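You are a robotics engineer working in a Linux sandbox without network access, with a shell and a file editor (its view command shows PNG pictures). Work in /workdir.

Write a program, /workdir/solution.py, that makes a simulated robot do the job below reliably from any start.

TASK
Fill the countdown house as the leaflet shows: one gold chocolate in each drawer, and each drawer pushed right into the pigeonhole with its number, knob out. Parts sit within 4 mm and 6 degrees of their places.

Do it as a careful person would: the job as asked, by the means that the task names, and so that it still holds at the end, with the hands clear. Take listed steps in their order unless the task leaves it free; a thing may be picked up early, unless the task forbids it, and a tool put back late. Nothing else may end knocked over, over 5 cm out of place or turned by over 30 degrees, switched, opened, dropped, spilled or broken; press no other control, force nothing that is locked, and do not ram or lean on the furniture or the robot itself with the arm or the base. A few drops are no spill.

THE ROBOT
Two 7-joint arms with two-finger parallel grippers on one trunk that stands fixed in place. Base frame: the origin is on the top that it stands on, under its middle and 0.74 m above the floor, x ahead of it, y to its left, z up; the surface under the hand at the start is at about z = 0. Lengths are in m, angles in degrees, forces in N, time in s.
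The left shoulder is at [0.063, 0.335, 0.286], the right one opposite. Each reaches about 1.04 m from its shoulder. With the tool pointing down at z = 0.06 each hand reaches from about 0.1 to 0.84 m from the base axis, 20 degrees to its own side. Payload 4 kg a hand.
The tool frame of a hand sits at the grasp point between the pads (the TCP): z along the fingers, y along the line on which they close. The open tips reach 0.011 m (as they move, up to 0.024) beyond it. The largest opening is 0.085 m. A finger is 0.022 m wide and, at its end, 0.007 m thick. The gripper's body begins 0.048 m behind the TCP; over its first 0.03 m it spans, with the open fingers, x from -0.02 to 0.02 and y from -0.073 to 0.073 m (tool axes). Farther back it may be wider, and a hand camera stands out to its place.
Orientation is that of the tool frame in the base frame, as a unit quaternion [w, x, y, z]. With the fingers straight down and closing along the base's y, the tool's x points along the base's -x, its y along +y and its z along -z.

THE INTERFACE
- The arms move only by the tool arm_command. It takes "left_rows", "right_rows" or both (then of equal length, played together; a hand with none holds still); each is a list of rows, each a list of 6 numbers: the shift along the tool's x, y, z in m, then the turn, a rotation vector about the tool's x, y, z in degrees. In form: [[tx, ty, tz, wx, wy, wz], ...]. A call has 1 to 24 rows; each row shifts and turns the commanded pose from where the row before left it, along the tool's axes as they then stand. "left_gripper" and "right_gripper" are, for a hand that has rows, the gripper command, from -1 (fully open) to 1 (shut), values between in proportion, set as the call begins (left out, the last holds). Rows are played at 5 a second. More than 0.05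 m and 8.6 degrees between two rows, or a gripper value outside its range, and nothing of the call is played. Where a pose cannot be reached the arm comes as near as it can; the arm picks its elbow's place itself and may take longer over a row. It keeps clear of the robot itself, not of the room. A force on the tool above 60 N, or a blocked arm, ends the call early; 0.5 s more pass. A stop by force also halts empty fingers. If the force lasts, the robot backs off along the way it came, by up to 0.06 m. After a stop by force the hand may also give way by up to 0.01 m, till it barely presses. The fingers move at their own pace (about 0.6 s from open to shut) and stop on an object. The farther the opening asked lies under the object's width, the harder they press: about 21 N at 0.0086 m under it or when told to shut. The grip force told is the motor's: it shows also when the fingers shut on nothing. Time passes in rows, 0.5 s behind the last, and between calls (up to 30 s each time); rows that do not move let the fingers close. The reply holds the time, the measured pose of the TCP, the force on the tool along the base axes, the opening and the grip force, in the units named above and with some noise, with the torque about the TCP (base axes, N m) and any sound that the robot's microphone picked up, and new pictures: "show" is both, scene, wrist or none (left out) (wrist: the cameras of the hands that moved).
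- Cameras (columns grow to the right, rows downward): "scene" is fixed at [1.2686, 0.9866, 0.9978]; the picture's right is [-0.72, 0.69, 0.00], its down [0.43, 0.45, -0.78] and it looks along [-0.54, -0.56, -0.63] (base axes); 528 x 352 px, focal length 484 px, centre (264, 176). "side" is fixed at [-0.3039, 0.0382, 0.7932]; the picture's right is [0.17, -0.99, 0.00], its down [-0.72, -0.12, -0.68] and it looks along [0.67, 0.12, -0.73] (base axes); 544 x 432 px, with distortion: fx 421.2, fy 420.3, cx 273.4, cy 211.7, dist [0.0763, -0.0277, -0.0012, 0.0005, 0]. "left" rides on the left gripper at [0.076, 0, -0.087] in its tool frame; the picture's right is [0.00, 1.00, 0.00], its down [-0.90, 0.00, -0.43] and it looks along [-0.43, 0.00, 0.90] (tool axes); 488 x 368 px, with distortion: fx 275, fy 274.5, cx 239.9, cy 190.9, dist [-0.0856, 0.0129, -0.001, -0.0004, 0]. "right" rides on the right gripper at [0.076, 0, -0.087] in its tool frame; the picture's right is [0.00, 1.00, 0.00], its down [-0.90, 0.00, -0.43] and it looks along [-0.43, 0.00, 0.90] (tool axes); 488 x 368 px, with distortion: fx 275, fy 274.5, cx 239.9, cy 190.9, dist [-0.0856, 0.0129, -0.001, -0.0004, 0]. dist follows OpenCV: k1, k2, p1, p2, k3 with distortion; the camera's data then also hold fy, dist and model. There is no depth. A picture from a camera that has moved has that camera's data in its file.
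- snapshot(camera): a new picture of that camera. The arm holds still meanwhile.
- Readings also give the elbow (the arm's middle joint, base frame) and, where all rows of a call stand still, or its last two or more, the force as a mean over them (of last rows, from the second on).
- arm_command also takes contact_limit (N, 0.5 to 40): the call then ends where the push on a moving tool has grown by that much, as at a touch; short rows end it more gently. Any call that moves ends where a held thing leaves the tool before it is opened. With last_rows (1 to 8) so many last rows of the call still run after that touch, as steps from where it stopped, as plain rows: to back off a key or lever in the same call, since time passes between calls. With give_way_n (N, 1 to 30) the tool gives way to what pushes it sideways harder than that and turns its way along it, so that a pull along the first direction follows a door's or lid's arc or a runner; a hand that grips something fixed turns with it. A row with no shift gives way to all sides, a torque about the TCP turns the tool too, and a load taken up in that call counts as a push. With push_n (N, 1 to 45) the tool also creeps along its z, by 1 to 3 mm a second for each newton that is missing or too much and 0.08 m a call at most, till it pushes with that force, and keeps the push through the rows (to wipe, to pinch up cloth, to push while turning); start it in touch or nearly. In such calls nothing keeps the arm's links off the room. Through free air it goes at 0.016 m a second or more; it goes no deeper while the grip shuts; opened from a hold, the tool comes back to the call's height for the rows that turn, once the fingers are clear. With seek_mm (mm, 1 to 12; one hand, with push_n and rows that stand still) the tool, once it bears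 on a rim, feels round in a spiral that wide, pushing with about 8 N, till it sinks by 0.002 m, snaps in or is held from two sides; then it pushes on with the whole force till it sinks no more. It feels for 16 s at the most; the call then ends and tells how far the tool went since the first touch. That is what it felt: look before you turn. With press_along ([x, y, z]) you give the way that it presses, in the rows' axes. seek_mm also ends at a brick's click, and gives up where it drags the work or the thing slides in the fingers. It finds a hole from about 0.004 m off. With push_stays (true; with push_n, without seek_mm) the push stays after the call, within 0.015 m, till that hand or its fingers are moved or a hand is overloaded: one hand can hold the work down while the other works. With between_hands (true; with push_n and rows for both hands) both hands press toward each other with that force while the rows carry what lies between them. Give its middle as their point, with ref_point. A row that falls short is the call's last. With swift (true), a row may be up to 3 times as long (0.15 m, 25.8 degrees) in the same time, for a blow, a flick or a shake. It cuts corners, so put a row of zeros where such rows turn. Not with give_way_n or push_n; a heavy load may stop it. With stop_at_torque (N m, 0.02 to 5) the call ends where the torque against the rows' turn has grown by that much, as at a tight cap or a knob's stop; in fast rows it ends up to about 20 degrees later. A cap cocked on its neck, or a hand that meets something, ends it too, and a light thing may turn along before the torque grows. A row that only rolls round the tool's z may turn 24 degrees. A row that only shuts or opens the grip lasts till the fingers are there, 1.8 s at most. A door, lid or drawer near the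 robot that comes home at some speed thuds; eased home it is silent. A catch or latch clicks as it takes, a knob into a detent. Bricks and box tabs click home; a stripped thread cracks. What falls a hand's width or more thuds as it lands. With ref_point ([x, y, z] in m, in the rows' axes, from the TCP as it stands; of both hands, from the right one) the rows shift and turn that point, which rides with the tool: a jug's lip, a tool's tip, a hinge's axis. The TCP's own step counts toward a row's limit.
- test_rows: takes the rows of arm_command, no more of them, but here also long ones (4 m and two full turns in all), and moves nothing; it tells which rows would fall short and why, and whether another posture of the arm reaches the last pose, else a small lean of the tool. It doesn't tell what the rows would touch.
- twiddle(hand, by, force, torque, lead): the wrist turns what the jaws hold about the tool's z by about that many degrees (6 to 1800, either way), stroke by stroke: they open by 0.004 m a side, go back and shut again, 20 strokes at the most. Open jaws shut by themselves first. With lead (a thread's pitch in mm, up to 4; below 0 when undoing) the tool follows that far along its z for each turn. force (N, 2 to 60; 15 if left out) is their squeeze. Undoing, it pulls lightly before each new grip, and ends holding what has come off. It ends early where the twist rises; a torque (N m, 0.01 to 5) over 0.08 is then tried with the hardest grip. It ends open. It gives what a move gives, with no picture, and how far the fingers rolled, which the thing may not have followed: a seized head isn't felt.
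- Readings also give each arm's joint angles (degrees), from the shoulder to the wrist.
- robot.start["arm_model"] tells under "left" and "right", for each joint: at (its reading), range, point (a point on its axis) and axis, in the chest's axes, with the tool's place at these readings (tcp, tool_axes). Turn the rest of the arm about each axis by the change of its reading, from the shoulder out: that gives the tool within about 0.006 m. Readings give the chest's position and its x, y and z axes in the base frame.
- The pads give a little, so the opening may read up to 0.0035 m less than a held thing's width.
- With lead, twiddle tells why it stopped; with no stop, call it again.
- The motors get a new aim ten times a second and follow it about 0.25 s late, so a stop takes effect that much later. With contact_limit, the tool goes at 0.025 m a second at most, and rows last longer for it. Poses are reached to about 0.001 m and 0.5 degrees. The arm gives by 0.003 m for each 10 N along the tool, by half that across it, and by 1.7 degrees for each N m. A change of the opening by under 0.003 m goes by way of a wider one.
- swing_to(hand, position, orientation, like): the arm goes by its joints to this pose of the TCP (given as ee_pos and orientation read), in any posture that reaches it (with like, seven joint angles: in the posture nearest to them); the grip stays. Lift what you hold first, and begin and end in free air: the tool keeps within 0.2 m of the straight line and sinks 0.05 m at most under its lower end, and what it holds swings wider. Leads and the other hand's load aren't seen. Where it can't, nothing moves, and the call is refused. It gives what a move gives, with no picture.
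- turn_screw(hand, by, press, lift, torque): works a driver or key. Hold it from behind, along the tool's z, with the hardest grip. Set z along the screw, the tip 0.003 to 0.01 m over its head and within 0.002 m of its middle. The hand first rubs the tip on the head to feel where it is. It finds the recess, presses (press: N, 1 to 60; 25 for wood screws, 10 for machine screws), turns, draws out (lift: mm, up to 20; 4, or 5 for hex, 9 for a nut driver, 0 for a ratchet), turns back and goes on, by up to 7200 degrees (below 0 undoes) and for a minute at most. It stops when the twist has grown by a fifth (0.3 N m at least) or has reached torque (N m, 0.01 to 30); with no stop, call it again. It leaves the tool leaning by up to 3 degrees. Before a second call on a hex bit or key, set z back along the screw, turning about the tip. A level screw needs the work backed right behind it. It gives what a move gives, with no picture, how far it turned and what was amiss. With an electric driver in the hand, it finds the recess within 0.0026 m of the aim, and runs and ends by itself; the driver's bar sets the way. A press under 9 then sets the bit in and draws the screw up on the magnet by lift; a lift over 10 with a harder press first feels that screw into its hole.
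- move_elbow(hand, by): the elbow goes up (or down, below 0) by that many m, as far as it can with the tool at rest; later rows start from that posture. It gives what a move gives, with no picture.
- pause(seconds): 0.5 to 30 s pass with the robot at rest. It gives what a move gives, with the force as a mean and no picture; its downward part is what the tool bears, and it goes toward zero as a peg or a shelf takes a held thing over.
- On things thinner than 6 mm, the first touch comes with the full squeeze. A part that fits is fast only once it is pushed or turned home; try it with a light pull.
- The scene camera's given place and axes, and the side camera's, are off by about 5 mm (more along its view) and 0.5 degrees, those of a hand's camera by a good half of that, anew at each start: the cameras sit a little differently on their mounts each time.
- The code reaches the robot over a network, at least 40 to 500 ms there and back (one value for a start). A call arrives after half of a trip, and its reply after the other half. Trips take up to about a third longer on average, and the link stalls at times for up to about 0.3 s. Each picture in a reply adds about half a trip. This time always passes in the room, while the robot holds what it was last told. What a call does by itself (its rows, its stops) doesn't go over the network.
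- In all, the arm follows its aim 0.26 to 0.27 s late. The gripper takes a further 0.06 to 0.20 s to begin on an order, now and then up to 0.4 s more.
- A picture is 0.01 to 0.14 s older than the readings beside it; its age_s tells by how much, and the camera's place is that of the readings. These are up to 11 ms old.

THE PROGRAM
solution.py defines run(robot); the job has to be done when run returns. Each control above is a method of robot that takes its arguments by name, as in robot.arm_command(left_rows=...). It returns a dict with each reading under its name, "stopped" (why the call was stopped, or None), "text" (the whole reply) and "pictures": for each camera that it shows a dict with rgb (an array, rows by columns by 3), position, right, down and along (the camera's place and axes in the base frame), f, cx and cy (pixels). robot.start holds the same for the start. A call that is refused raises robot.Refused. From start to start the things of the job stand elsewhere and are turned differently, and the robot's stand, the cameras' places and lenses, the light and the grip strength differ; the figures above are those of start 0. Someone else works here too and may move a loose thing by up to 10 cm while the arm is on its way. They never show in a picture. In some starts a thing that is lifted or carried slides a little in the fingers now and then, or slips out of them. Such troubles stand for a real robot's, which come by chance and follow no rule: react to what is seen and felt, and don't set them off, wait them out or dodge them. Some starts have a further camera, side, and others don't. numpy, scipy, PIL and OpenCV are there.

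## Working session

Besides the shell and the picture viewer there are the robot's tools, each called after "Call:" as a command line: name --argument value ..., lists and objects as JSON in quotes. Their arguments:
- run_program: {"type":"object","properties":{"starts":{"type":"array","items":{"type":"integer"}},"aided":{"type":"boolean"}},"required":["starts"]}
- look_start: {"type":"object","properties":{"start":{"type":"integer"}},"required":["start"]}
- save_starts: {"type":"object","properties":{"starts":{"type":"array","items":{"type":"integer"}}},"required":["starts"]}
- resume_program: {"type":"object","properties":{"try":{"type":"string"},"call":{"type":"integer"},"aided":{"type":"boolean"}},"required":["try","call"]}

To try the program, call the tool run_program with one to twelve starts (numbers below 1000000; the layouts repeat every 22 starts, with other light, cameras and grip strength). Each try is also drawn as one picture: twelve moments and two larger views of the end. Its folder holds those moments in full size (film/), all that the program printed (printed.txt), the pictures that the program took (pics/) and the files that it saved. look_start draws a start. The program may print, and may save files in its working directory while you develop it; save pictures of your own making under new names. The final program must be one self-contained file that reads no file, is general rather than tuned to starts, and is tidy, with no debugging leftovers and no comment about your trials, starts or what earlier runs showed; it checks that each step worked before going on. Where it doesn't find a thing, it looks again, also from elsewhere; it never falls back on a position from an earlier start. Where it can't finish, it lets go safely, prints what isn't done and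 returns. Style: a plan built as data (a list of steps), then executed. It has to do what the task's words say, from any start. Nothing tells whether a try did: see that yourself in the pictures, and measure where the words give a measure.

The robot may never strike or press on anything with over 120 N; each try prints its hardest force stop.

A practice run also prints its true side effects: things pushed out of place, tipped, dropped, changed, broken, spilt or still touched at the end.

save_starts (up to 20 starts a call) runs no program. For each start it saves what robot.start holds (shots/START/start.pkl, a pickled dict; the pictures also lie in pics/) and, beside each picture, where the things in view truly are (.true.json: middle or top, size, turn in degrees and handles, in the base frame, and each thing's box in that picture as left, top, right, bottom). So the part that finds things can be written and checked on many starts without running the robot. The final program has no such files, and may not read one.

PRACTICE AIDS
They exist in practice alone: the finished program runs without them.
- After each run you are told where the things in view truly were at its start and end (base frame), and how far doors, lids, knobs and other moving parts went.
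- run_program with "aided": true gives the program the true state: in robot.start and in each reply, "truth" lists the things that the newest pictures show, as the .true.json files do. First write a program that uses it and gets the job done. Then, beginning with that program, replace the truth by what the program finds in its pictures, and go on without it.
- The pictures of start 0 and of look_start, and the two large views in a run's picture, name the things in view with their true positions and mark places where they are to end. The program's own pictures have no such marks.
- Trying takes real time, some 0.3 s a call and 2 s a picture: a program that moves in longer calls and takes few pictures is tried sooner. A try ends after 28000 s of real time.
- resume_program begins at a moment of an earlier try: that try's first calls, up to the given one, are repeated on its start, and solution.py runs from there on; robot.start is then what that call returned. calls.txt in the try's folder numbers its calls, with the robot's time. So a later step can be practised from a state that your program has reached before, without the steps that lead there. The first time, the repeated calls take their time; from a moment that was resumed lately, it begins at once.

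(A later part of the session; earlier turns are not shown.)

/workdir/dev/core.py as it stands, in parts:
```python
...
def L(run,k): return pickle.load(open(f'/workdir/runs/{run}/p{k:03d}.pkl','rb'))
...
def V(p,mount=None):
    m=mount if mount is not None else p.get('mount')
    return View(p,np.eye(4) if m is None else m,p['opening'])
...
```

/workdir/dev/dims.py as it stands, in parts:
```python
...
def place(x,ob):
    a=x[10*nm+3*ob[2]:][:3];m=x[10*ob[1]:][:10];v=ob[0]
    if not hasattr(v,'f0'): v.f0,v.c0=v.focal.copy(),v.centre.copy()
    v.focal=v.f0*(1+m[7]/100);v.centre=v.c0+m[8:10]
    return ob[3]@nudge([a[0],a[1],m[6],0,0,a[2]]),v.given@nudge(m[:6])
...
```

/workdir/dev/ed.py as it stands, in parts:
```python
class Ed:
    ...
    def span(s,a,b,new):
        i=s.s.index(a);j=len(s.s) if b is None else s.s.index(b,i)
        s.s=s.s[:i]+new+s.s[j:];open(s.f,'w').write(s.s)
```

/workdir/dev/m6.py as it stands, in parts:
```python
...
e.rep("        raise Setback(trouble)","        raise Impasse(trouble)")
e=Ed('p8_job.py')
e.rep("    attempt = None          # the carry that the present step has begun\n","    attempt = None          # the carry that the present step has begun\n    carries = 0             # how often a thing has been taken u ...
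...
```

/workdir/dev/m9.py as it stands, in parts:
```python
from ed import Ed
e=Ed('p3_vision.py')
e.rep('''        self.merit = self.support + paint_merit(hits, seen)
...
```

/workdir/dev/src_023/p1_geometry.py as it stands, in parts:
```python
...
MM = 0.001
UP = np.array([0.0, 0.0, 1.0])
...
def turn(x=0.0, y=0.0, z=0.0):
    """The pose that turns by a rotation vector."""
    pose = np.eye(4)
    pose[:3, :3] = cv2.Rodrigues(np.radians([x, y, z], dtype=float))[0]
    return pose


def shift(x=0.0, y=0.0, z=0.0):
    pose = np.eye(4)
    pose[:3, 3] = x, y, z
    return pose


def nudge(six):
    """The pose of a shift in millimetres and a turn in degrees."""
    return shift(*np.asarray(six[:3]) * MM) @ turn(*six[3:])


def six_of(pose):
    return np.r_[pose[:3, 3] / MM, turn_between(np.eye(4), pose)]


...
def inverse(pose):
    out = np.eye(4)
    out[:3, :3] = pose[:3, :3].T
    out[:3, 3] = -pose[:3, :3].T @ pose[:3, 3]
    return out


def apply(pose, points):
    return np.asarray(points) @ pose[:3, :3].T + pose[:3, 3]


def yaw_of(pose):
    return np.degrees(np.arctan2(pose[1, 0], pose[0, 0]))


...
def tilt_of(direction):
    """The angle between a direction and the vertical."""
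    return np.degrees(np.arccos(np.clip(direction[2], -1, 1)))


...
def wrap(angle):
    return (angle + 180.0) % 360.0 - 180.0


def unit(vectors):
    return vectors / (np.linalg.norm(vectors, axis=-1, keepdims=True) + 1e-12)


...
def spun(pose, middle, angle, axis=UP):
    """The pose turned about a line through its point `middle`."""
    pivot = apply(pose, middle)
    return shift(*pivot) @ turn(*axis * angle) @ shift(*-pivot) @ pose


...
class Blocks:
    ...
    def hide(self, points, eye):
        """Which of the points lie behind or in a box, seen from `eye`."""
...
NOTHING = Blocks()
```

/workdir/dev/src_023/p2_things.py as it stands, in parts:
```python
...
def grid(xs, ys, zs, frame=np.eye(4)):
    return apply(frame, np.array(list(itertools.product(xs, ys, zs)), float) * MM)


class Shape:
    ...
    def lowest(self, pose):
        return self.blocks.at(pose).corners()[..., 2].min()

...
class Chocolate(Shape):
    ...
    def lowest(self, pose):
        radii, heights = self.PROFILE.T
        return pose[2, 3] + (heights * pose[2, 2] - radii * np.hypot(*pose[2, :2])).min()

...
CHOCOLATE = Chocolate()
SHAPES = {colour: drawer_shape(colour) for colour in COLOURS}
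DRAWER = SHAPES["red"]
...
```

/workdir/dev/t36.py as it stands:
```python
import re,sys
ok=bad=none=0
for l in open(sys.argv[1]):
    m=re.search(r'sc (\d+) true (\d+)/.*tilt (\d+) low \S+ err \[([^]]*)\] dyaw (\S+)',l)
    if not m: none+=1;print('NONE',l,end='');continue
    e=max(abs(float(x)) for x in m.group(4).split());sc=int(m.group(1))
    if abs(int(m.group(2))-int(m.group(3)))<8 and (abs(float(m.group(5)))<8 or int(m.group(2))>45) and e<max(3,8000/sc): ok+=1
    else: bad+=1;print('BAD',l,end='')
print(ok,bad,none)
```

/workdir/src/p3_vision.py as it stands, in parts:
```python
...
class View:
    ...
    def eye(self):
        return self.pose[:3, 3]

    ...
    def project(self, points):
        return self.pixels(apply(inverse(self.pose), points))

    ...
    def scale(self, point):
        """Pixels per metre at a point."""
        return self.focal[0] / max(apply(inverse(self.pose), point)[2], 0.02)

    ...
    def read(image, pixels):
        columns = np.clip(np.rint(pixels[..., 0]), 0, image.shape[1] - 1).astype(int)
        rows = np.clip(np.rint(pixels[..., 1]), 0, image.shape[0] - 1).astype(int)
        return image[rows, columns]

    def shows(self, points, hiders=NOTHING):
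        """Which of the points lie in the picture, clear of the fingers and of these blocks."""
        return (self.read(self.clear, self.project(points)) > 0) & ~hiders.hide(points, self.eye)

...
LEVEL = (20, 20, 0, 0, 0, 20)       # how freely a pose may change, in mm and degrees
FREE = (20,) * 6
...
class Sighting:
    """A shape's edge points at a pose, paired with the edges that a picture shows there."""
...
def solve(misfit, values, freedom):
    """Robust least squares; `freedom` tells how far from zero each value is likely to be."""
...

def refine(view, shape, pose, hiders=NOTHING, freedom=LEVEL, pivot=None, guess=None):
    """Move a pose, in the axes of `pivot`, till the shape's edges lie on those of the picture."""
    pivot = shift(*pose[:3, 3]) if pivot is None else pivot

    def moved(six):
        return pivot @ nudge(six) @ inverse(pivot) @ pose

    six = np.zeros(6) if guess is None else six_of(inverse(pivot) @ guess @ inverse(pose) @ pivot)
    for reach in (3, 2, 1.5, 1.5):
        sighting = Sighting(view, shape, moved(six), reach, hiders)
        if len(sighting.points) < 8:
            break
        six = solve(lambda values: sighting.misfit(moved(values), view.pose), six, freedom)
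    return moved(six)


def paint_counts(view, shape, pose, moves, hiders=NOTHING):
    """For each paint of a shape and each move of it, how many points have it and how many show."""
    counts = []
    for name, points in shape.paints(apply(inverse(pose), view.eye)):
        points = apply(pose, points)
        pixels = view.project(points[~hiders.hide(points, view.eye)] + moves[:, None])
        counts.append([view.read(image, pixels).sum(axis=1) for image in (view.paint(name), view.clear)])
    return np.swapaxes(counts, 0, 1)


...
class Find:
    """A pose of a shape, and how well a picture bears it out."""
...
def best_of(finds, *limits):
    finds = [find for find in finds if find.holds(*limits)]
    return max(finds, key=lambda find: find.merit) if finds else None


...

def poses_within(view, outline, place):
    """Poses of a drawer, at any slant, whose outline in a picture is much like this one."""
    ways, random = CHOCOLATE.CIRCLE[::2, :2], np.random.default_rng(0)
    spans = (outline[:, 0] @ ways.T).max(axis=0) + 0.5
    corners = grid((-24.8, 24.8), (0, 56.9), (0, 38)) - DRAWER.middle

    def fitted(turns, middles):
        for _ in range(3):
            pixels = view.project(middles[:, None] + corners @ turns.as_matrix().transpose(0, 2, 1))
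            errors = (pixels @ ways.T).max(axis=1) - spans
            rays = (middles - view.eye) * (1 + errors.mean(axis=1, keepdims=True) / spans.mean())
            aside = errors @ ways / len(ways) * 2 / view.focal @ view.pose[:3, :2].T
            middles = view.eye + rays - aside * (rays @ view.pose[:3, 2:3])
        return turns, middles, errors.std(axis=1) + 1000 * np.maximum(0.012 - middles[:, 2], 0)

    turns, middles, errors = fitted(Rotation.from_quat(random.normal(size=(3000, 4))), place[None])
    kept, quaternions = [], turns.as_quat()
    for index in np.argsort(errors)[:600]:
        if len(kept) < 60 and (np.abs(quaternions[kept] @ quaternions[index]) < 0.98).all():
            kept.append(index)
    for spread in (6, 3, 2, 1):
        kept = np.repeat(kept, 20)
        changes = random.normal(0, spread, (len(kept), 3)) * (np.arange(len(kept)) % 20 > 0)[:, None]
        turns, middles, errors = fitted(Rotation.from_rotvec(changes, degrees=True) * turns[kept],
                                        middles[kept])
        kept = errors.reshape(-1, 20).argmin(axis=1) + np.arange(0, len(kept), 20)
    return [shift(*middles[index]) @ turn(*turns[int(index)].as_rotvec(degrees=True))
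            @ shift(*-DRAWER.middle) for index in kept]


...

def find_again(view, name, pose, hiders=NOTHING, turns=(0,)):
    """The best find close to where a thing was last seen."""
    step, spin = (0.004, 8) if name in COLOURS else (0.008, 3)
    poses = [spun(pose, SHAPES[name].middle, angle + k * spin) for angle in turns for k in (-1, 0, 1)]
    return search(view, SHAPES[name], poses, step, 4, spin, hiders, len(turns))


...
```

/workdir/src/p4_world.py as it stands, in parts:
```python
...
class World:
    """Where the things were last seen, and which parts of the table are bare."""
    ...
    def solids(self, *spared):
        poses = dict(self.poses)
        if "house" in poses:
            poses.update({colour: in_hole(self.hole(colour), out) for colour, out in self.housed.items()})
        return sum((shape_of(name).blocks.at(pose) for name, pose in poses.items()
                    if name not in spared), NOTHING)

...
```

```bash
cd /workdir; export OMP_NUM_THREADS=1; cat > dev/m10.py <<'EOF'
from ed import Ed
e=Ed('p3_vision.py')
e.span('def refine(','def paint_counts(','''def refine(views, shape, pose, hiders=NOTHING, freedom=LEVEL, pivot=None, guess=None):
    """Move a pose, in the axes of `pivot`, till the shape's edges lie on those of the pictures."""
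    pivot = shift(*pose[:3, 3]) if pivot is None else pivot

    def moved(six):
        return pivot @ nudge(six) @ inverse(pivot) @ pose

    def misfit(six):
        return np.concatenate([sighting.misfit(moved(six), sighting.view.pose) for sighting in sightings])

    six = np.zeros(6) if guess is None else six_of(inverse(pivot) @ guess @ inverse(pose) @ pivot)
    for reach in (3, 2, 1.5, 1.5):
        sightings = [Sighting(view, shape, moved(six), reach, hiders) for view in views]
        if sum(len(sighting.points) for sighting in sightings) < 8:
            break
        six = solve(misfit, six, freedom)
    return moved(six)


''')
e.span('def poses_within(','def find_again(','''def poses_within(outlines, place):
    """Poses of a drawer, at any slant, whose outlines in some views are much like these."""
    ways, random = CHOCOLATE.CIRCLE[::2, :2], np.random.default_rng(0)
    corners = grid((-24.8, 24.8), (0, 56.9), (0, 38)) - DRAWER.middle

    def misfit(turns, middles):
        points = middles[:, None] + corners @ turns.as_matrix().transpose(0, 2, 1)
        return np.hstack([(view.project(points) @ ways.T).max(axis=1) - (outline[:, 0] @ ways.T).max(axis=0)
                          for view, outline in outlines.items()]) - 0.5

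    around = misfit(Rotation.identity(4), place + np.eye(4, 3) * MM)
    moves = np.linalg.pinv(around[:3] - around[3]) * MM

    def fitted(turns, middles):
        for _ in range(3):
            middles = middles - misfit(turns, middles) @ moves
        return turns, middles, np.abs(misfit(turns, middles)).mean(axis=1)

    turns, middles, errors = fitted(Rotation.from_quat(random.normal(size=(3000, 4))), place[None])
    kept, quaternions = [], turns.as_quat()
    for index in np.argsort(errors)[:600]:
        if len(kept) < 48 and (np.abs(quaternions[kept] @ quaternions[index]) < 0.98).all():
            kept.append(index)
    for spread in (6, 3, 2, 1):
        kept = np.repeat(kept, 20)
        changes = random.normal(0, spread, (len(kept), 3)) * (np.arange(len(kept)) % 20 > 0)[:, None]
        turns, middles, errors = fitted(Rotation.from_rotvec(changes, degrees=True) * turns[kept],
                                        middles[kept])
        kept = errors.reshape(-1, 20).argmin(axis=1) + np.arange(0, len(kept), 20)
    return [shift(*middles[index]) @ turn(*turns[int(index)].as_rotvec(degrees=True))
            @ shift(*-DRAWER.middle) for index in kept]


def find_fallen(views, colour, place, hiders):
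    """The pose of a drawer that may lie, lean or stand on something about a place, or None."""
    shape, outlines, poses = SHAPES[colour], {}, []
    for view in views:
        patches = [(area, outline) for outline, middle, area in view.patches(colour, place[2])
                   if area > 0.0006 and np.linalg.norm(middle - place) < 0.06
                   and not hiders.hide(middle, view.eye)[0]]
        if patches:
            outlines[view] = max(patches, key=lambda patch: patch[0])[1]
            poses += poses_within({view: outlines[view]}, place)[:12] if len(views) > 1 else []
    if not outlines:
        return None
    poses += poses_within(outlines, place)

    def fitted(pose):
        pose = refine(views, shape, pose, hiders, FREE, pose @ shift(*shape.middle))
        finds = [Find(view, shape, refine([view], shape, pose, hiders, (1, 1, 1, 0, 0, 0)), hiders)
                 for view in outlines]
        return sum(find.weight for find in finds) - 9 * (shape.lowest(pose) < -0.006), pose, finds

    for keep in (4, 2, 1):
        best = sorted(map(fitted, poses), key=lambda fit: -fit[0])[:keep]
        poses = [spun(pose, shape.middle, angle, axis) for _, pose, _ in best
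                 for angle, axis in [(0, UP)] + [(angle, axis) for angle in (7, -7, 180) for axis in pose[:3, :3].T]]
    _, pose, finds = best[0]
    return pose if best_of(finds, 0.7, 0.5) else None


''')
import re
for f in ('p3_vision.py','p8_job.py'):
    e=Ed(f);e.s=re.sub(r'refine\(view, ','refine([view], ',e.s);open(e.f,'w').write(e.s)
EOF
cd dev; PYTHONPATH=. python m10.py; cd ..; cat > dev/t37.py <<'EOF'
"""joint free fit on groups of views"""
exec(open('/workdir/dev/core.py').read())
np.set_printoptions(precision=1)
def hid(p,c):
    w=World();w.poses.update(p['world']['poses']);w.housed.update(p['world']['housed']);return w.solids(c)
for d in sorted(_g.glob('/workdir/runs/'+sys.argv[2]+'*')):
    run=d[14:];G={}
    for k in range(12,len(_g.glob(d+'/p*.pkl'))):
        p=L(run,k);v=None
        for t in p['truth']:
            if 'drawer' not in t['name']: continue
            c=t['name'].split()[0]
            if c in p['world']['housed'] or p['last'][p['cam']+'_grip_force']>2: continue
            if (t['tilt']>3 or t['centre'][2]>0.023)!=(sys.argv[1]=='odd'): continue
            v=v or V(p);v.k=k
            if v.scale(t['centre'])<750 or not v.shows(np.array(t['centre'])+grid((-30,30),(-30,30),(0,))).all(): continue
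            g=G.setdefault((c,tuple(t['centre'])),(t,hid(p,c),[]))[2]
            if all(unit(v.eye-t['centre'])@unit(o.eye-t['centre'])<0.97 for o in g): g.append(v)
    for (c,_),(t,H,g) in list(G.items())[::int(sys.argv[3])]:
        g=sorted(g,key=lambda v:-v.scale(t['centre']))
        for vs in [g[i:i+3] for i in range(0,max(1,len(g)-1),2)]:
            t0=time.process_time();T=find_fallen(vs,c,np.r_[np.array(t['centre'][:2])+.005,.024],H)
            s='%s:%s %s sc %.0f true %d/%d'%(run[9:],[v.k for v in vs],c,vs[0].scale(t['centre']),t['tilt'],t['centre'][2]*1000)
            if T is not None: s+=' tilt %.0f low %.1f err %s dyaw %.0f %.1fs'%(tilt_of(T[:3,2]),DRAWER.lowest(T)*1000,(apply(T,(0,.0195,.0205))-t['centre'])*1000,wrap(yaw_of(T)-t['yaw']),time.process_time()-t0)
            print(s,flush=True)
EOF
python dev/t37.py odd 022 1 > dev/o1.txt & python dev/t37.py up 024 5 > dev/o2.txt; wait; cat dev/o1.txt; python dev/t36.py dev/o2.txt; awk '{for(i=1;i<NF;i++) if($i=="tilt") printf "%s/%s ",$(i+1),$(i+3)}' dev/o2.txt
```

```text
12:[14] red sc 1007 true 40/46 tilt 41 low 3.8 err [ 0.2 -0.5 -0.4] dyaw -0 1.9s
14:[146, 76, 129] green sc 1835 true 7/63 tilt 7 low 37.8 err [-1.   1.1  0.2] dyaw -0 4.9s
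15:[33, 16] red sc 1205 true 51/35 tilt 51 low -0.9 err [-0.   0.6  0.1] dyaw -0 4.3s
15:[74, 88, 73] green sc 1427 true 14/27 tilt 16 low 1.3 err [ 0.9 -0.   0.9] dyaw 1 6.2s
15:[73, 89] green sc 947 true 14/27 tilt 15 low 1.3 err [ 0.4 -0.1  0.7] dyaw 1 3.9s
15:[113, 88, 84] red sc 1409 true 90/25 tilt 91 low -1.3 err [-0.9  0.3 -1.1] dyaw -173 6.0s
18:[27, 47, 24] red sc 1475 true 90/38 tilt 81 low -5.3 err [-3.4 -3.2 -2.1] dyaw 0 6.4s
18:[24, 52] red sc 927 true 90/38 tilt 90 low -0.7 err [-0.7 -0.9 -1.1] dyaw -0 4.0s
20:[65, 49, 47] orange sc 1626 true 13/26 tilt 14 low 0.4 err [-1.3 -0.2  0.3] dyaw -0 6.9s
20:[47, 55, 45] orange sc 1437 true 13/26 tilt 13 low 0.6 err [0.5 1.6 0.4] dyaw -0 6.8s
20:[67, 69] orange sc 1593 true 13/26 tilt 12 low 0.1 err [ 0.2  0.4 -0.5] dyaw 0 4.4s
20:[75] orange sc 1945 true 12/26 tilt 12 low 0.9 err [ 0.5 -0.4  0.2] dyaw 0 1.5s
20:[77] orange sc 1919 true 12/26 tilt 16 low -0.1 err [-0.2 -0.7  0.5] dyaw -0 1.6s
20:[79] orange sc 1897 true 12/26 tilt 12 low 0.8 err [-0.1 -0.9  0.1] dyaw -0 1.6s
20:[88, 86, 85] orange sc 1466 true 14/26 tilt 15 low 0.9 err [-1.5  0.6  1.5] dyaw 1 6.5s
20:[129, 125, 123] yellow sc 1968 true 13/26 tilt 13 low 0.8 err [1.7 0.6 0.7] dyaw -0 6.5s
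20:[123, 119, 121] yellow sc 1479 true 13/26 tilt 12 low 0.7 err [1.3 0.7 0.5] dyaw 0 6.7s
20:[130] yellow sc 2011 true 12/26 tilt 12 low 0.0 err [ 0.6  0.5 -0.5] dyaw 0 1.6s
20:[134, 138, 142] yellow sc 1941 true 12/26 tilt 13 low 0.6 err [1.2 0.3 0.4] dyaw 0 6.7s
20:[142, 136] yellow sc 1472 true 12/26 tilt 13 low 0.6 err [0.9 0.2 0.1] dyaw 0 4.4s
20:[149, 155, 151] yellow sc 1877 true 13/26 tilt 13 low 0.5 err [0.5 0.6 0.1] dyaw -0 6.8s
20:[151, 153, 165] yellow sc 1352 true 13/26 tilt 13 low 1.4 err [0.3 0.8 0.9] dyaw -0 7.3s
20:[259, 265, 261] purple sc 1534 true 13/29 tilt 13 low -0.1 err [ 1.1  0.5 -0.3] dyaw 0 6.3s
20:[261, 258] purple sc 1443 true 13/29 tilt 12 low -4.9 err [-1.6  1.7 -5.3] dyaw 2 4.1s
20:[282] purple sc 1044 true 12/28 tilt 13 low -1.1 err [-2.   0.  -0.5] dyaw -0 1.7s
20 0 0
0/0.7 0/0.9 2/1.1 0/1.4 1/2.1 1/0.4 0/-0.4 1/0.0 1/-0.8 1/0.6 1/-1.2 7/-3.1 1/-0.5 1/-0.2 0/-0.1 0/0.5 0/-0.1 2/-2.6 6/-1.9 0/-0.3 
```

```bash
cd /workdir; ls; wc -l src/*.py; cat src/p1*.py src/p2*.py
```

```text
dev
pics
runs
shots
solution.py
src
start0
   192 src/p1_geometry.py
   219 src/p2_things.py
   506 src/p3_vision.py
   160 src/p4_world.py
   237 src/p5_arms.py
   142 src/p6_station.py
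   353 src/p7_plans.py
   414 src/p8_job.py
    61 src/p9_run.py
  2284 total
"""Fill the countdown house: a chocolate into each drawer, each drawer into its pigeonhole.

Lengths are in metres and angles in degrees. Poses are 4 x 4 matrices in the base frame.
The house and the drawers have x to the right, y away from their front and z up.
"""
import itertools
import time
from collections import Counter
from contextlib import contextmanager, suppress
from dataclasses import dataclass, replace
from typing import Callable

import cv2
import numpy as np
from scipy.spatial.transform import Rotation

MM = 0.001
UP = np.array([0.0, 0.0, 1.0])
HANDS = ("left", "right")


# ---------------------------------------------------------------- geometry

def turn(x=0.0, y=0.0, z=0.0):
    """The pose that turns by a rotation vector."""
    pose = np.eye(4)
    pose[:3, :3] = cv2.Rodrigues(np.radians([x, y, z], dtype=float))[0]
    return pose


def shift(x=0.0, y=0.0, z=0.0):
    pose = np.eye(4)
    pose[:3, 3] = x, y, z
    return pose


def nudge(six):
    """The pose of a shift in millimetres and a turn in degrees."""
    return shift(*np.asarray(six[:3]) * MM) @ turn(*six[3:])


def six_of(pose):
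    return np.r_[pose[:3, 3] / MM, turn_between(np.eye(4), pose)]


def on_table(x, y, yaw):
    return shift(x, y) @ turn(z=yaw)


def inverse(pose):
    out = np.eye(4)
    out[:3, :3] = pose[:3, :3].T
    out[:3, 3] = -pose[:3, :3].T @ pose[:3, 3]
    return out


def apply(pose, points):
    return np.asarray(points) @ pose[:3, :3].T + pose[:3, 3]


def yaw_of(pose):
    return np.degrees(np.arctan2(pose[1, 0], pose[0, 0]))


def levelled(pose, point=(0, 0, 0)):
    """The pose set upright on the table, with this point of it kept over the same place."""
    return on_table(*apply(pose, point)[:2], yaw_of(pose)) @ shift(-point[0], -point[1])


def tilt_of(direction):
    """The angle between a direction and the vertical."""
    return np.degrees(np.arccos(np.clip(direction[2], -1, 1)))


def turn_between(a, b):
    """The rotation vector from pose a to pose b, in a's axes."""
    return Rotation.from_matrix(a[:3, :3].T @ b[:3, :3]).as_rotvec(degrees=True)


def apart(a, b):
    """Distance and angle between two poses."""
    return np.linalg.norm(a[:3, 3] - b[:3, 3]), np.linalg.norm(turn_between(a, b))


def blend(a, b, part):
    out = a @ turn(*turn_between(a, b) * part)
    out[:3, 3] = a[:3, 3] + (b[:3, 3] - a[:3, 3]) * part
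    return out


def wrap(angle):
    return (angle + 180.0) % 360.0 - 180.0


def unit(vectors):
    return vectors / (np.linalg.norm(vectors, axis=-1, keepdims=True) + 1e-12)


def raised(pose, height):
    return shift(z=height) @ pose


def spun(pose, middle, angle, axis=UP):
    """The pose turned about a line through its point `middle`."""
    pivot = apply(pose, middle)
    return shift(*pivot) @ turn(*axis * angle) @ shift(*-pivot) @ pose


def between(poses, stride=0.04, angle=8.0):
    """Poses in small steps along straight lines through these, without the first."""
    steps = []
    for a, b in zip(poses, poses[1:]):
        count = int(np.ceil(max(*np.divide(apart(a, b), (stride, angle)), 1e-6)))
        steps += [blend(a, b, (k + 1) / count) for k in range(count)]
    return steps


class Blocks:
    """Boxes, each with its pose and its half sizes."""

    def __init__(self, poses=np.zeros((0, 4, 4)), halves=np.zeros((0, 3))):
        self.poses, self.halves = poses, halves

    def __add__(self, other):
        return Blocks(np.vstack([self.poses, other.poses]), np.vstack([self.halves, other.halves]))

    def at(self, poses):
        """These boxes moved to a pose, or to each of several."""
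        poses = np.reshape(poses, (-1, 1, 4, 4))
        return Blocks((poses @ self.poses).reshape(-1, 4, 4), np.tile(self.halves, (len(poses), 1)))

    def grown(self, margin):
        return Blocks(self.poses, self.halves + margin)

    def corners(self):
        local = self.halves[:, None] * list(itertools.product((-1, 1), repeat=3))
        return local @ self.poses[:, :3, :3].transpose(0, 2, 1) + self.poses[:, None, :3, 3]

    def local(self, points):
        return (np.reshape(points, (1, -1, 3)) - self.poses[:, None, :3, 3]) @ self.poses[:, :3, :3]

    def contain(self, points):
        return (np.abs(self.local(points)) <= self.halves[:, None]).all(axis=2).any(axis=0)

    def hide(self, points, eye):
        """Which of the points lie behind or in a box, seen from `eye`."""
        start, half = self.local(eye), self.halves[:, None] - 0.1 * MM
        way = self.local(points) - start
        way[np.abs(way) < 1e-9] = 1e-9
        one, two = (-half - start) / way, (half - start) / way
        enter, leave = np.minimum(one, two).max(axis=2), np.maximum(one, two).min(axis=2)
        return ((enter < leave) & (enter < 1) & (leave > 0)).any(axis=0)

    def gap(self, other, far=0.03):
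        """The least gap between these boxes and the others, up to `far`; below 0 they overlap."""
        over = np.abs(other.local(self.poses[:, :3, 3])) - other.halves[:, None]
        j, i = np.nonzero(over.max(axis=2) < np.linalg.norm(self.halves, axis=1) + far)
        a, b = self.poses[i, :3, :3], other.poses[j, :3, :3]
        faces = [turned.transpose(0, 2, 1) for turned in (a, b)]
        crossed = np.cross(faces[0][:, :, None], faces[1][:, None]).reshape(-1, 9, 3)
        axes = unit(np.concatenate(faces + [crossed + 1e-6], axis=1))
        offset = (other.poses[j] - self.poses[i])[:, :3, 3:]
        gaps = (np.abs(axes @ offset) - np.abs(axes @ a) @ self.halves[i, :, None]
                - np.abs(axes @ b) @ other.halves[j, :, None])
        return gaps.max(axis=1).min(initial=far)


def boxes(*ranges, frame=np.eye(4)):
    """Blocks from their x, y and z ranges in millimetres, in the axes of `frame`."""
    ranges = np.array(ranges, float) * MM
    return Blocks(np.array([frame @ shift(*middle) for middle in ranges.mean(axis=2)]),
                  np.ptp(ranges, axis=2) / 2)


def post(radius, height):
    """An upright eight-sided block, with its sizes in millimetres."""
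    ranges = (-radius, radius), (-0.414 * radius, 0.414 * radius), (0, height)
    return sum((boxes(ranges, frame=turn(z=angle)) for angle in range(0, 180, 45)), Blocks())


def rod(a, b, radius):
    """A square block round the line from a to b."""
    along = unit(np.subtract(b, a))
    across = unit(np.cross(along, (0.1, 0.9, 0.2)))
    pose = shift(*np.add(a, b) / 2)
    pose[:3, :3] = np.array([across, np.cross(along, across), along]).T
    return Blocks(pose[None], np.array([[radius, radius, np.linalg.norm(np.subtract(b, a)) / 2]]))


NOTHING = Blocks()


# ---------------------------------------------------------------- the things

# The leaflet's order, which is that of the numbers on drawers and pigeonholes.
COLOURS = ("red", "orange", "yellow", "green", "teal", "blue", "purple", "pink")

# Ranges of: hue from, hue to, least and most saturation, least brightness.
PAINT = {
    "red": [(-6, 15, 0.36, 1, 0.10)], "orange": [(17, 38, 0.45, 1, 0.15)],
    "yellow": [(40, 66, 0.38, 1, 0.15)], "green": [(102, 138, 0.29, 1, 0.06)],
    "teal": [(155, 198, 0.27, 1, 0.06)], "blue": [(205, 240, 0.25, 1, 0.07)],
    "purple": [(250, 300, 0.20, 1, 0.06)],
    "pink": [(-36, -3, 0.15, 0.62, 0.22), (-40, -17, 0.3, 1, 0.10)],
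    "gold": [(24, 54, 0.45, 1, 0.12)], "wood": [(24, 54, 0.22, 0.66, 0.18)],
    "navy": [(180, 250, 0.10, 1, 0.04)], "white": [(-180, 180, 0, 0.22, 0.50)],
    "table": [(66, 160, 0.10, 0.29, 0.20)],
}
TABLE_TINT = np.array([0.885, 1, 0.83], np.float32)     # the colours are balanced on the table


def chain(*corners):
    return list(zip(corners, corners[1:]))


def mirrored(edges):
    return list(edges) + [tuple((-x, y, z) for x, y, z in edge) for edge in edges]


def grid(xs, ys, zs, frame=np.eye(4)):
    return apply(frame, np.array(list(itertools.product(xs, ys, zs)), float) * MM)


class Shape:
    """A thing's blocks, points along its edges, and points of known paint on its surface."""

    def __init__(self, blocks, middle, edges, spacing, painted):
        self.blocks, self.painted, self.middle = blocks, painted, np.array(middle) * MM
        points, ways = [], []
        for a, b in np.array(edges, float) * MM:
            count = max(1, int(np.linalg.norm(b - a) / (spacing * MM)))
            points += [a + (b - a) * (k + 1) / (count + 1) for k in range(count)]
            ways += [unit(b - a)] * count
        self.points, self.ways = np.array(points), np.array(ways)

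    def edges(self, eye):
        """The edge points that show from `eye`, and the directions of their edges."""
        seen = ~self.blocks.hide(self.points, eye)
        return self.points[seen], self.ways[seen]

    def paints(self, eye):
        return [(paint, points[~self.blocks.hide(points, eye)]) for paint, points in self.painted]

    def lowest(self, pose):
        return self.blocks.at(pose).corners()[..., 2].min()

    def resting(self, pose, floor=0.0):
        """The pose moved up or down till the thing touches the floor."""
        return raised(pose, floor - self.lowest(pose))


class Chocolate(Shape):
    """A cylinder with a dome: its edges are its outline and the rim of its base."""

    PROFILE = np.array([(11.7, 0), (11.9, 11), (11.4, 12.6), (10.5, 14), (9.3, 15.5), (7.8, 17),
                        (6.1, 18.3), (4.3, 19.5), (1.8, 20.7)]) * MM        # radii and heights
    CIRCLE = np.array([turn(z=angle)[:3, 0] for angle in range(0, 360, 10)])

    def __init__(self):
        self.middle = np.array([0, 0, 10]) * MM
        self.painted = [("gold", self.CIRCLE[::3] * 8.5 * MM + self.middle)]
        self.blocks = post(11.1, 14) + boxes(((-7, 7), (-7, 7), (14, 21)))

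    def edges(self, eye):
        ray = unit(self.middle - eye)
        across = unit(np.cross(ray, (1.0, 0.01, 0.0)))
        outward = self.CIRCLE[:, :1] * across + self.CIRCLE[:, 1:2] * np.cross(ray, across)
        rings = unit(outward * (1, 1, 0))[:, None] * self.PROFILE[:, :1] + UP * self.PROFILE[:, 1:]
        outermost = (rings * outward[:, None]).sum(axis=2).argmax(axis=1)
        rim = self.CIRCLE[(self.CIRCLE @ ray < -0.2) & (ray[2] > 0.2)]
        return (np.vstack([rings[np.arange(len(rings)), outermost], rim * self.PROFILE[0, 0]]),
                np.vstack([np.cross(ray, outward), np.cross(UP, rim)]))

    def paints(self, eye):
        return self.painted

    def lowest(self, pose):
        radii, heights = self.PROFILE.T
        return pose[2, 3] + (heights * pose[2, 2] - radii * np.hypot(*pose[2, :2])).min()

    def width_at(self, height):
        return 2 * np.interp(height, self.PROFILE[:, 1], self.PROFILE[:, 0])

    def height_at(self, width):
        return np.interp(width / 2, *self.PROFILE[:0:-1].T)


# A drawer's origin is the middle of its front's lower edge.
DRAWER_WIDTH, DRAWER_LENGTH, KNOB_WIDTH = 50 * MM, 57 * MM, 14 * MM
INSIDE = np.array([22.2, 25.6]) * MM        # from its middle to its walls
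CHOCOLATE_PLACE = shift(0, 28.5 * MM, 3.5 * MM)


def drawer_shape(colour):
    out, inner, top, rim = 24.8, 22.2, 40.3, 36.4
    blocks = boxes(((-out, out), (0, 2.8), (0, top)), ((-out, out), (54.1, 56.9), (0, rim)),
                   ((-out, -inner), (0, 56.9), (0, rim)), ((inner, out), (0, 56.9), (0, rim)),
                   ((-out, out), (0, 56.9), (0, 3.2)), ((-6.5, 6.5), (-18, 0), (8.5, 21.5)))
    edges = [((-out, y, z), (out, y, z)) for y, z in ((0, top), (0, 0), (56.9, rim), (56.9, 0))]
    edges += [((-inner, y, z), (inner, y, z)) for y, z in ((2.8, top), (54.1, rim), (54.1, 3.2))]
    edges += mirrored(chain((out, 5, rim), (out, 56.9, rim), (out, 56.9, 0), (out, 0, 0),
                            (out, 0, top)) + [((inner, 5, rim), (inner, 54.1, rim))])
    body = np.vstack([grid((-23.5, 23.5), (8, 22, 36, 50), (rim,)),
                      grid((-15, 0, 15), (1.5,), (top,)), grid((-15, 0, 15), (55.5,), (rim,)),
                      grid((-out, -inner, inner, out), (9, 29, 48), (9, 28)),
                      grid((-17, 17), (0, 2.8, 54.1, 56.9), (9, 28)),
                      grid((-17, 17), (9, 29, 48), (0,))])
    knob = np.vstack([grid((-3, 3), (-10, -14), (8.5, 21.5)), grid((-3, 3), (-18,), (12, 18)),
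                      grid((-6.5, 6.5), (-10, -14), (12, 18))])
    return Shape(blocks, (0, 28.5, 19), edges, 5, [(colour, body), ("wood", knob)])


# The house's origin is the middle of its plinth's underside.
HOUSE_FRONT, HOLE_PITCH, HOLE_FLOORS, HOLE_HEIGHT = -50.5, 58, (85, 35), 45


def pigeonhole(colour):
    """Where a drawer sits in the house when it is right in."""
    row, column = divmod(COLOURS.index(colour), 4)
    return shift((column - 1.5) * HOLE_PITCH * MM, HOUSE_FRONT * MM, HOLE_FLOORS[row] * MM)


def in_hole(hole, out, up=0.0):
    """A drawer that stands so many millimetres out of a pigeonhole and above its floor."""
    return hole @ shift(0, -out * MM, up * MM)


def protrusion(hole, drawer):
    return -(inverse(hole) @ drawer)[1, 3] / MM


def house_shape():
    front, back, ridge, slope, eaves = HOUSE_FRONT, 12.4, 216.7, 0.63, 131.2
    blocks = boxes(((-132.7, 132.7), (front - 0.5, 53.4), (0, 34.8)),
                   ((-118.5, 118.5), (front - 0.7, back), (80, 84.7)),
                   ((-118.5, 118.5), (front, back), (129.3, 135)),
                   ((-118.5, 118.5), (back - 5, back), (35, 135)),
                   ((-80, 80), (front, back), (135, 160)), ((-40, 40), (front, back), (160, 186)))
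    edges, roof = [], []
    for wall in np.arange(-2, 3) * HOLE_PITCH:
        blocks += boxes(((wall - 2.8, wall + 2.8), (front, back), (35, 130)))
        edges += [((wall + side, front, z + 2), (wall + side, front, z + HOLE_HEIGHT))
                  for side in (-2.85, 2.85) for z in HOLE_FLOORS]
    for middle in (np.arange(4) - 1.5) * HOLE_PITCH:
        edges += [((middle - 27, front - y, z), (middle + 27, front - y, z))
                  for y, z in ((0.8, 80), (0.8, 84.7), (0, 129.3), (0, 135))]
    for side in (-1, 1):
        frame = shift(z=ridge * MM) @ turn(y=side * np.degrees(np.arctan(slope)))
        blocks += boxes(((0, side * 155), (front - 3.3, back + 2), (-5, 0)), frame=frame)
        roof.append(grid(side * np.linspace(10, 145, 7), (front + 4, -19, back - 4), (0,), frame))
    low = ridge - eaves * slope
    edges += mirrored(chain((0, front - 3.3, ridge), (eaves, front - 3.3, low),
                            (eaves, back + 2, low), (0, back + 2, ridge))
                      + [((0, front - 3.3, ridge - 6), (128, front - 3.3, ridge - 6 - 128 * slope))]
                      + chain((0, front - 0.5, 0), (132.7, front - 0.5, 0), (132.7, front - 0.5, 34.8),
                              (132.7, 53.4, 34.8), (0, 53.4, 34.8)))
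    wood = np.vstack([grid(np.linspace(-120, 120, 7), (front - 0.5, 53.4), (10, 25)),
                      grid(np.linspace(-120, 120, 7), (30, 45), (35,)),
                      grid((-133, 133), (-35, 0, 35), (10, 25)),
                      grid((-119, 119), (-35, 0), (55, 100))])
    gable = np.vstack([grid((-75, 75), (front,), (141, 150)), grid((-45, 45), (front,), (160,)),
                       grid((-20, 20), (front,), (183,))])
    return Shape(blocks, (0, -18, 100), edges, 9,
                 [("red", np.vstack(roof)), ("wood", wood), ("navy", gable)])


def leaflet_shape():
    """A card that leans back on a foot; its origin is the middle of its lower edge."""
    lean = turn(x=-30)
    corners = grid((-210, 210), (0,), (0, 297), lean)[[0, 1, 3, 2, 0]] / MM
    margin = np.vstack([grid((-204, 204), (0,), np.linspace(15, 285, 10), lean),
                        grid(np.linspace(-190, 190, 10), (0,), (4, 292), lean)])
    plan = grid(np.linspace(105, 185, 5), (0,), (25, 35), lean)
    blocks = (boxes(((-210, 210), (0, 25), (12, 297)), frame=lean)
              + boxes(((-210, 210), (20, 184), (0, 25)), ((-210, 210), (90, 184), (0, 140))))
    return Shape(blocks, (0, 75, 130), chain(*corners), 15, [("white", margin), ("red", plan)])


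TRAY_FLOOR = 4 * MM
CHOCOLATE = Chocolate()
SHAPES = {colour: drawer_shape(colour) for colour in COLOURS}
DRAWER = SHAPES["red"]
SHAPES.update(house=house_shape(), leaflet=leaflet_shape(), chocolate=CHOCOLATE)
# How things can come to lie after a fall.
UPRIGHT = [np.eye(4)]
TIPPED_DRAWER = [DRAWER.resting(pose) for pose in (turn(y=90), turn(y=-90), turn(x=-90), turn(x=184),
                                                   turn(x=131))]
TIPPED_CHOCOLATE = [CHOCOLATE.resting(turn(x=angle)) for angle in (90, 126)]

# The hand, in its tool frame.
CAMERA = shift(0.076, 0, -0.0866) @ turn(y=-25.5) @ turn(z=90)
HAND_BODY = boxes(((-58, -30), (-24, 24), (-120, -79)), ((64, 100), (-17, 17), (-114, -80)),
                  ((30, 82), (-48, 48), (-170, -138)), ((-38, 38), (-38, 38), (-170, -92)))


def fingertip(opening):
    """How far the fingertips reach beyond the tool point."""
    return np.sqrt(0.057 ** 2 - (opening / 2 - 0.005) ** 2) - 0.0326


def fingers(opening):
    tip, pad = fingertip(opening) / MM, opening / 2 / MM
    ranges = [((-11, 11), (pad, pad + 7), (tip - 37, tip)),
              ((-7.5, 7.5), (pad + 7, pad + 13), (tip - 37, tip - 6)),
              ((-14, 14), (pad, pad + 17), (tip - 50, tip - 37)),
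              ((-15, 15), (pad / 2, pad + 31), (tip - 62, tip - 43)),
              ((-18, 18), (0, pad / 2 + 52), (-56, -44)),
              ((-20, 20), (0, pad / 4 + 63), (-92, -56))]
    return boxes(*[(x, np.multiply(side, y), z) for x, y, z in ranges for side in (-1, 1)])
```

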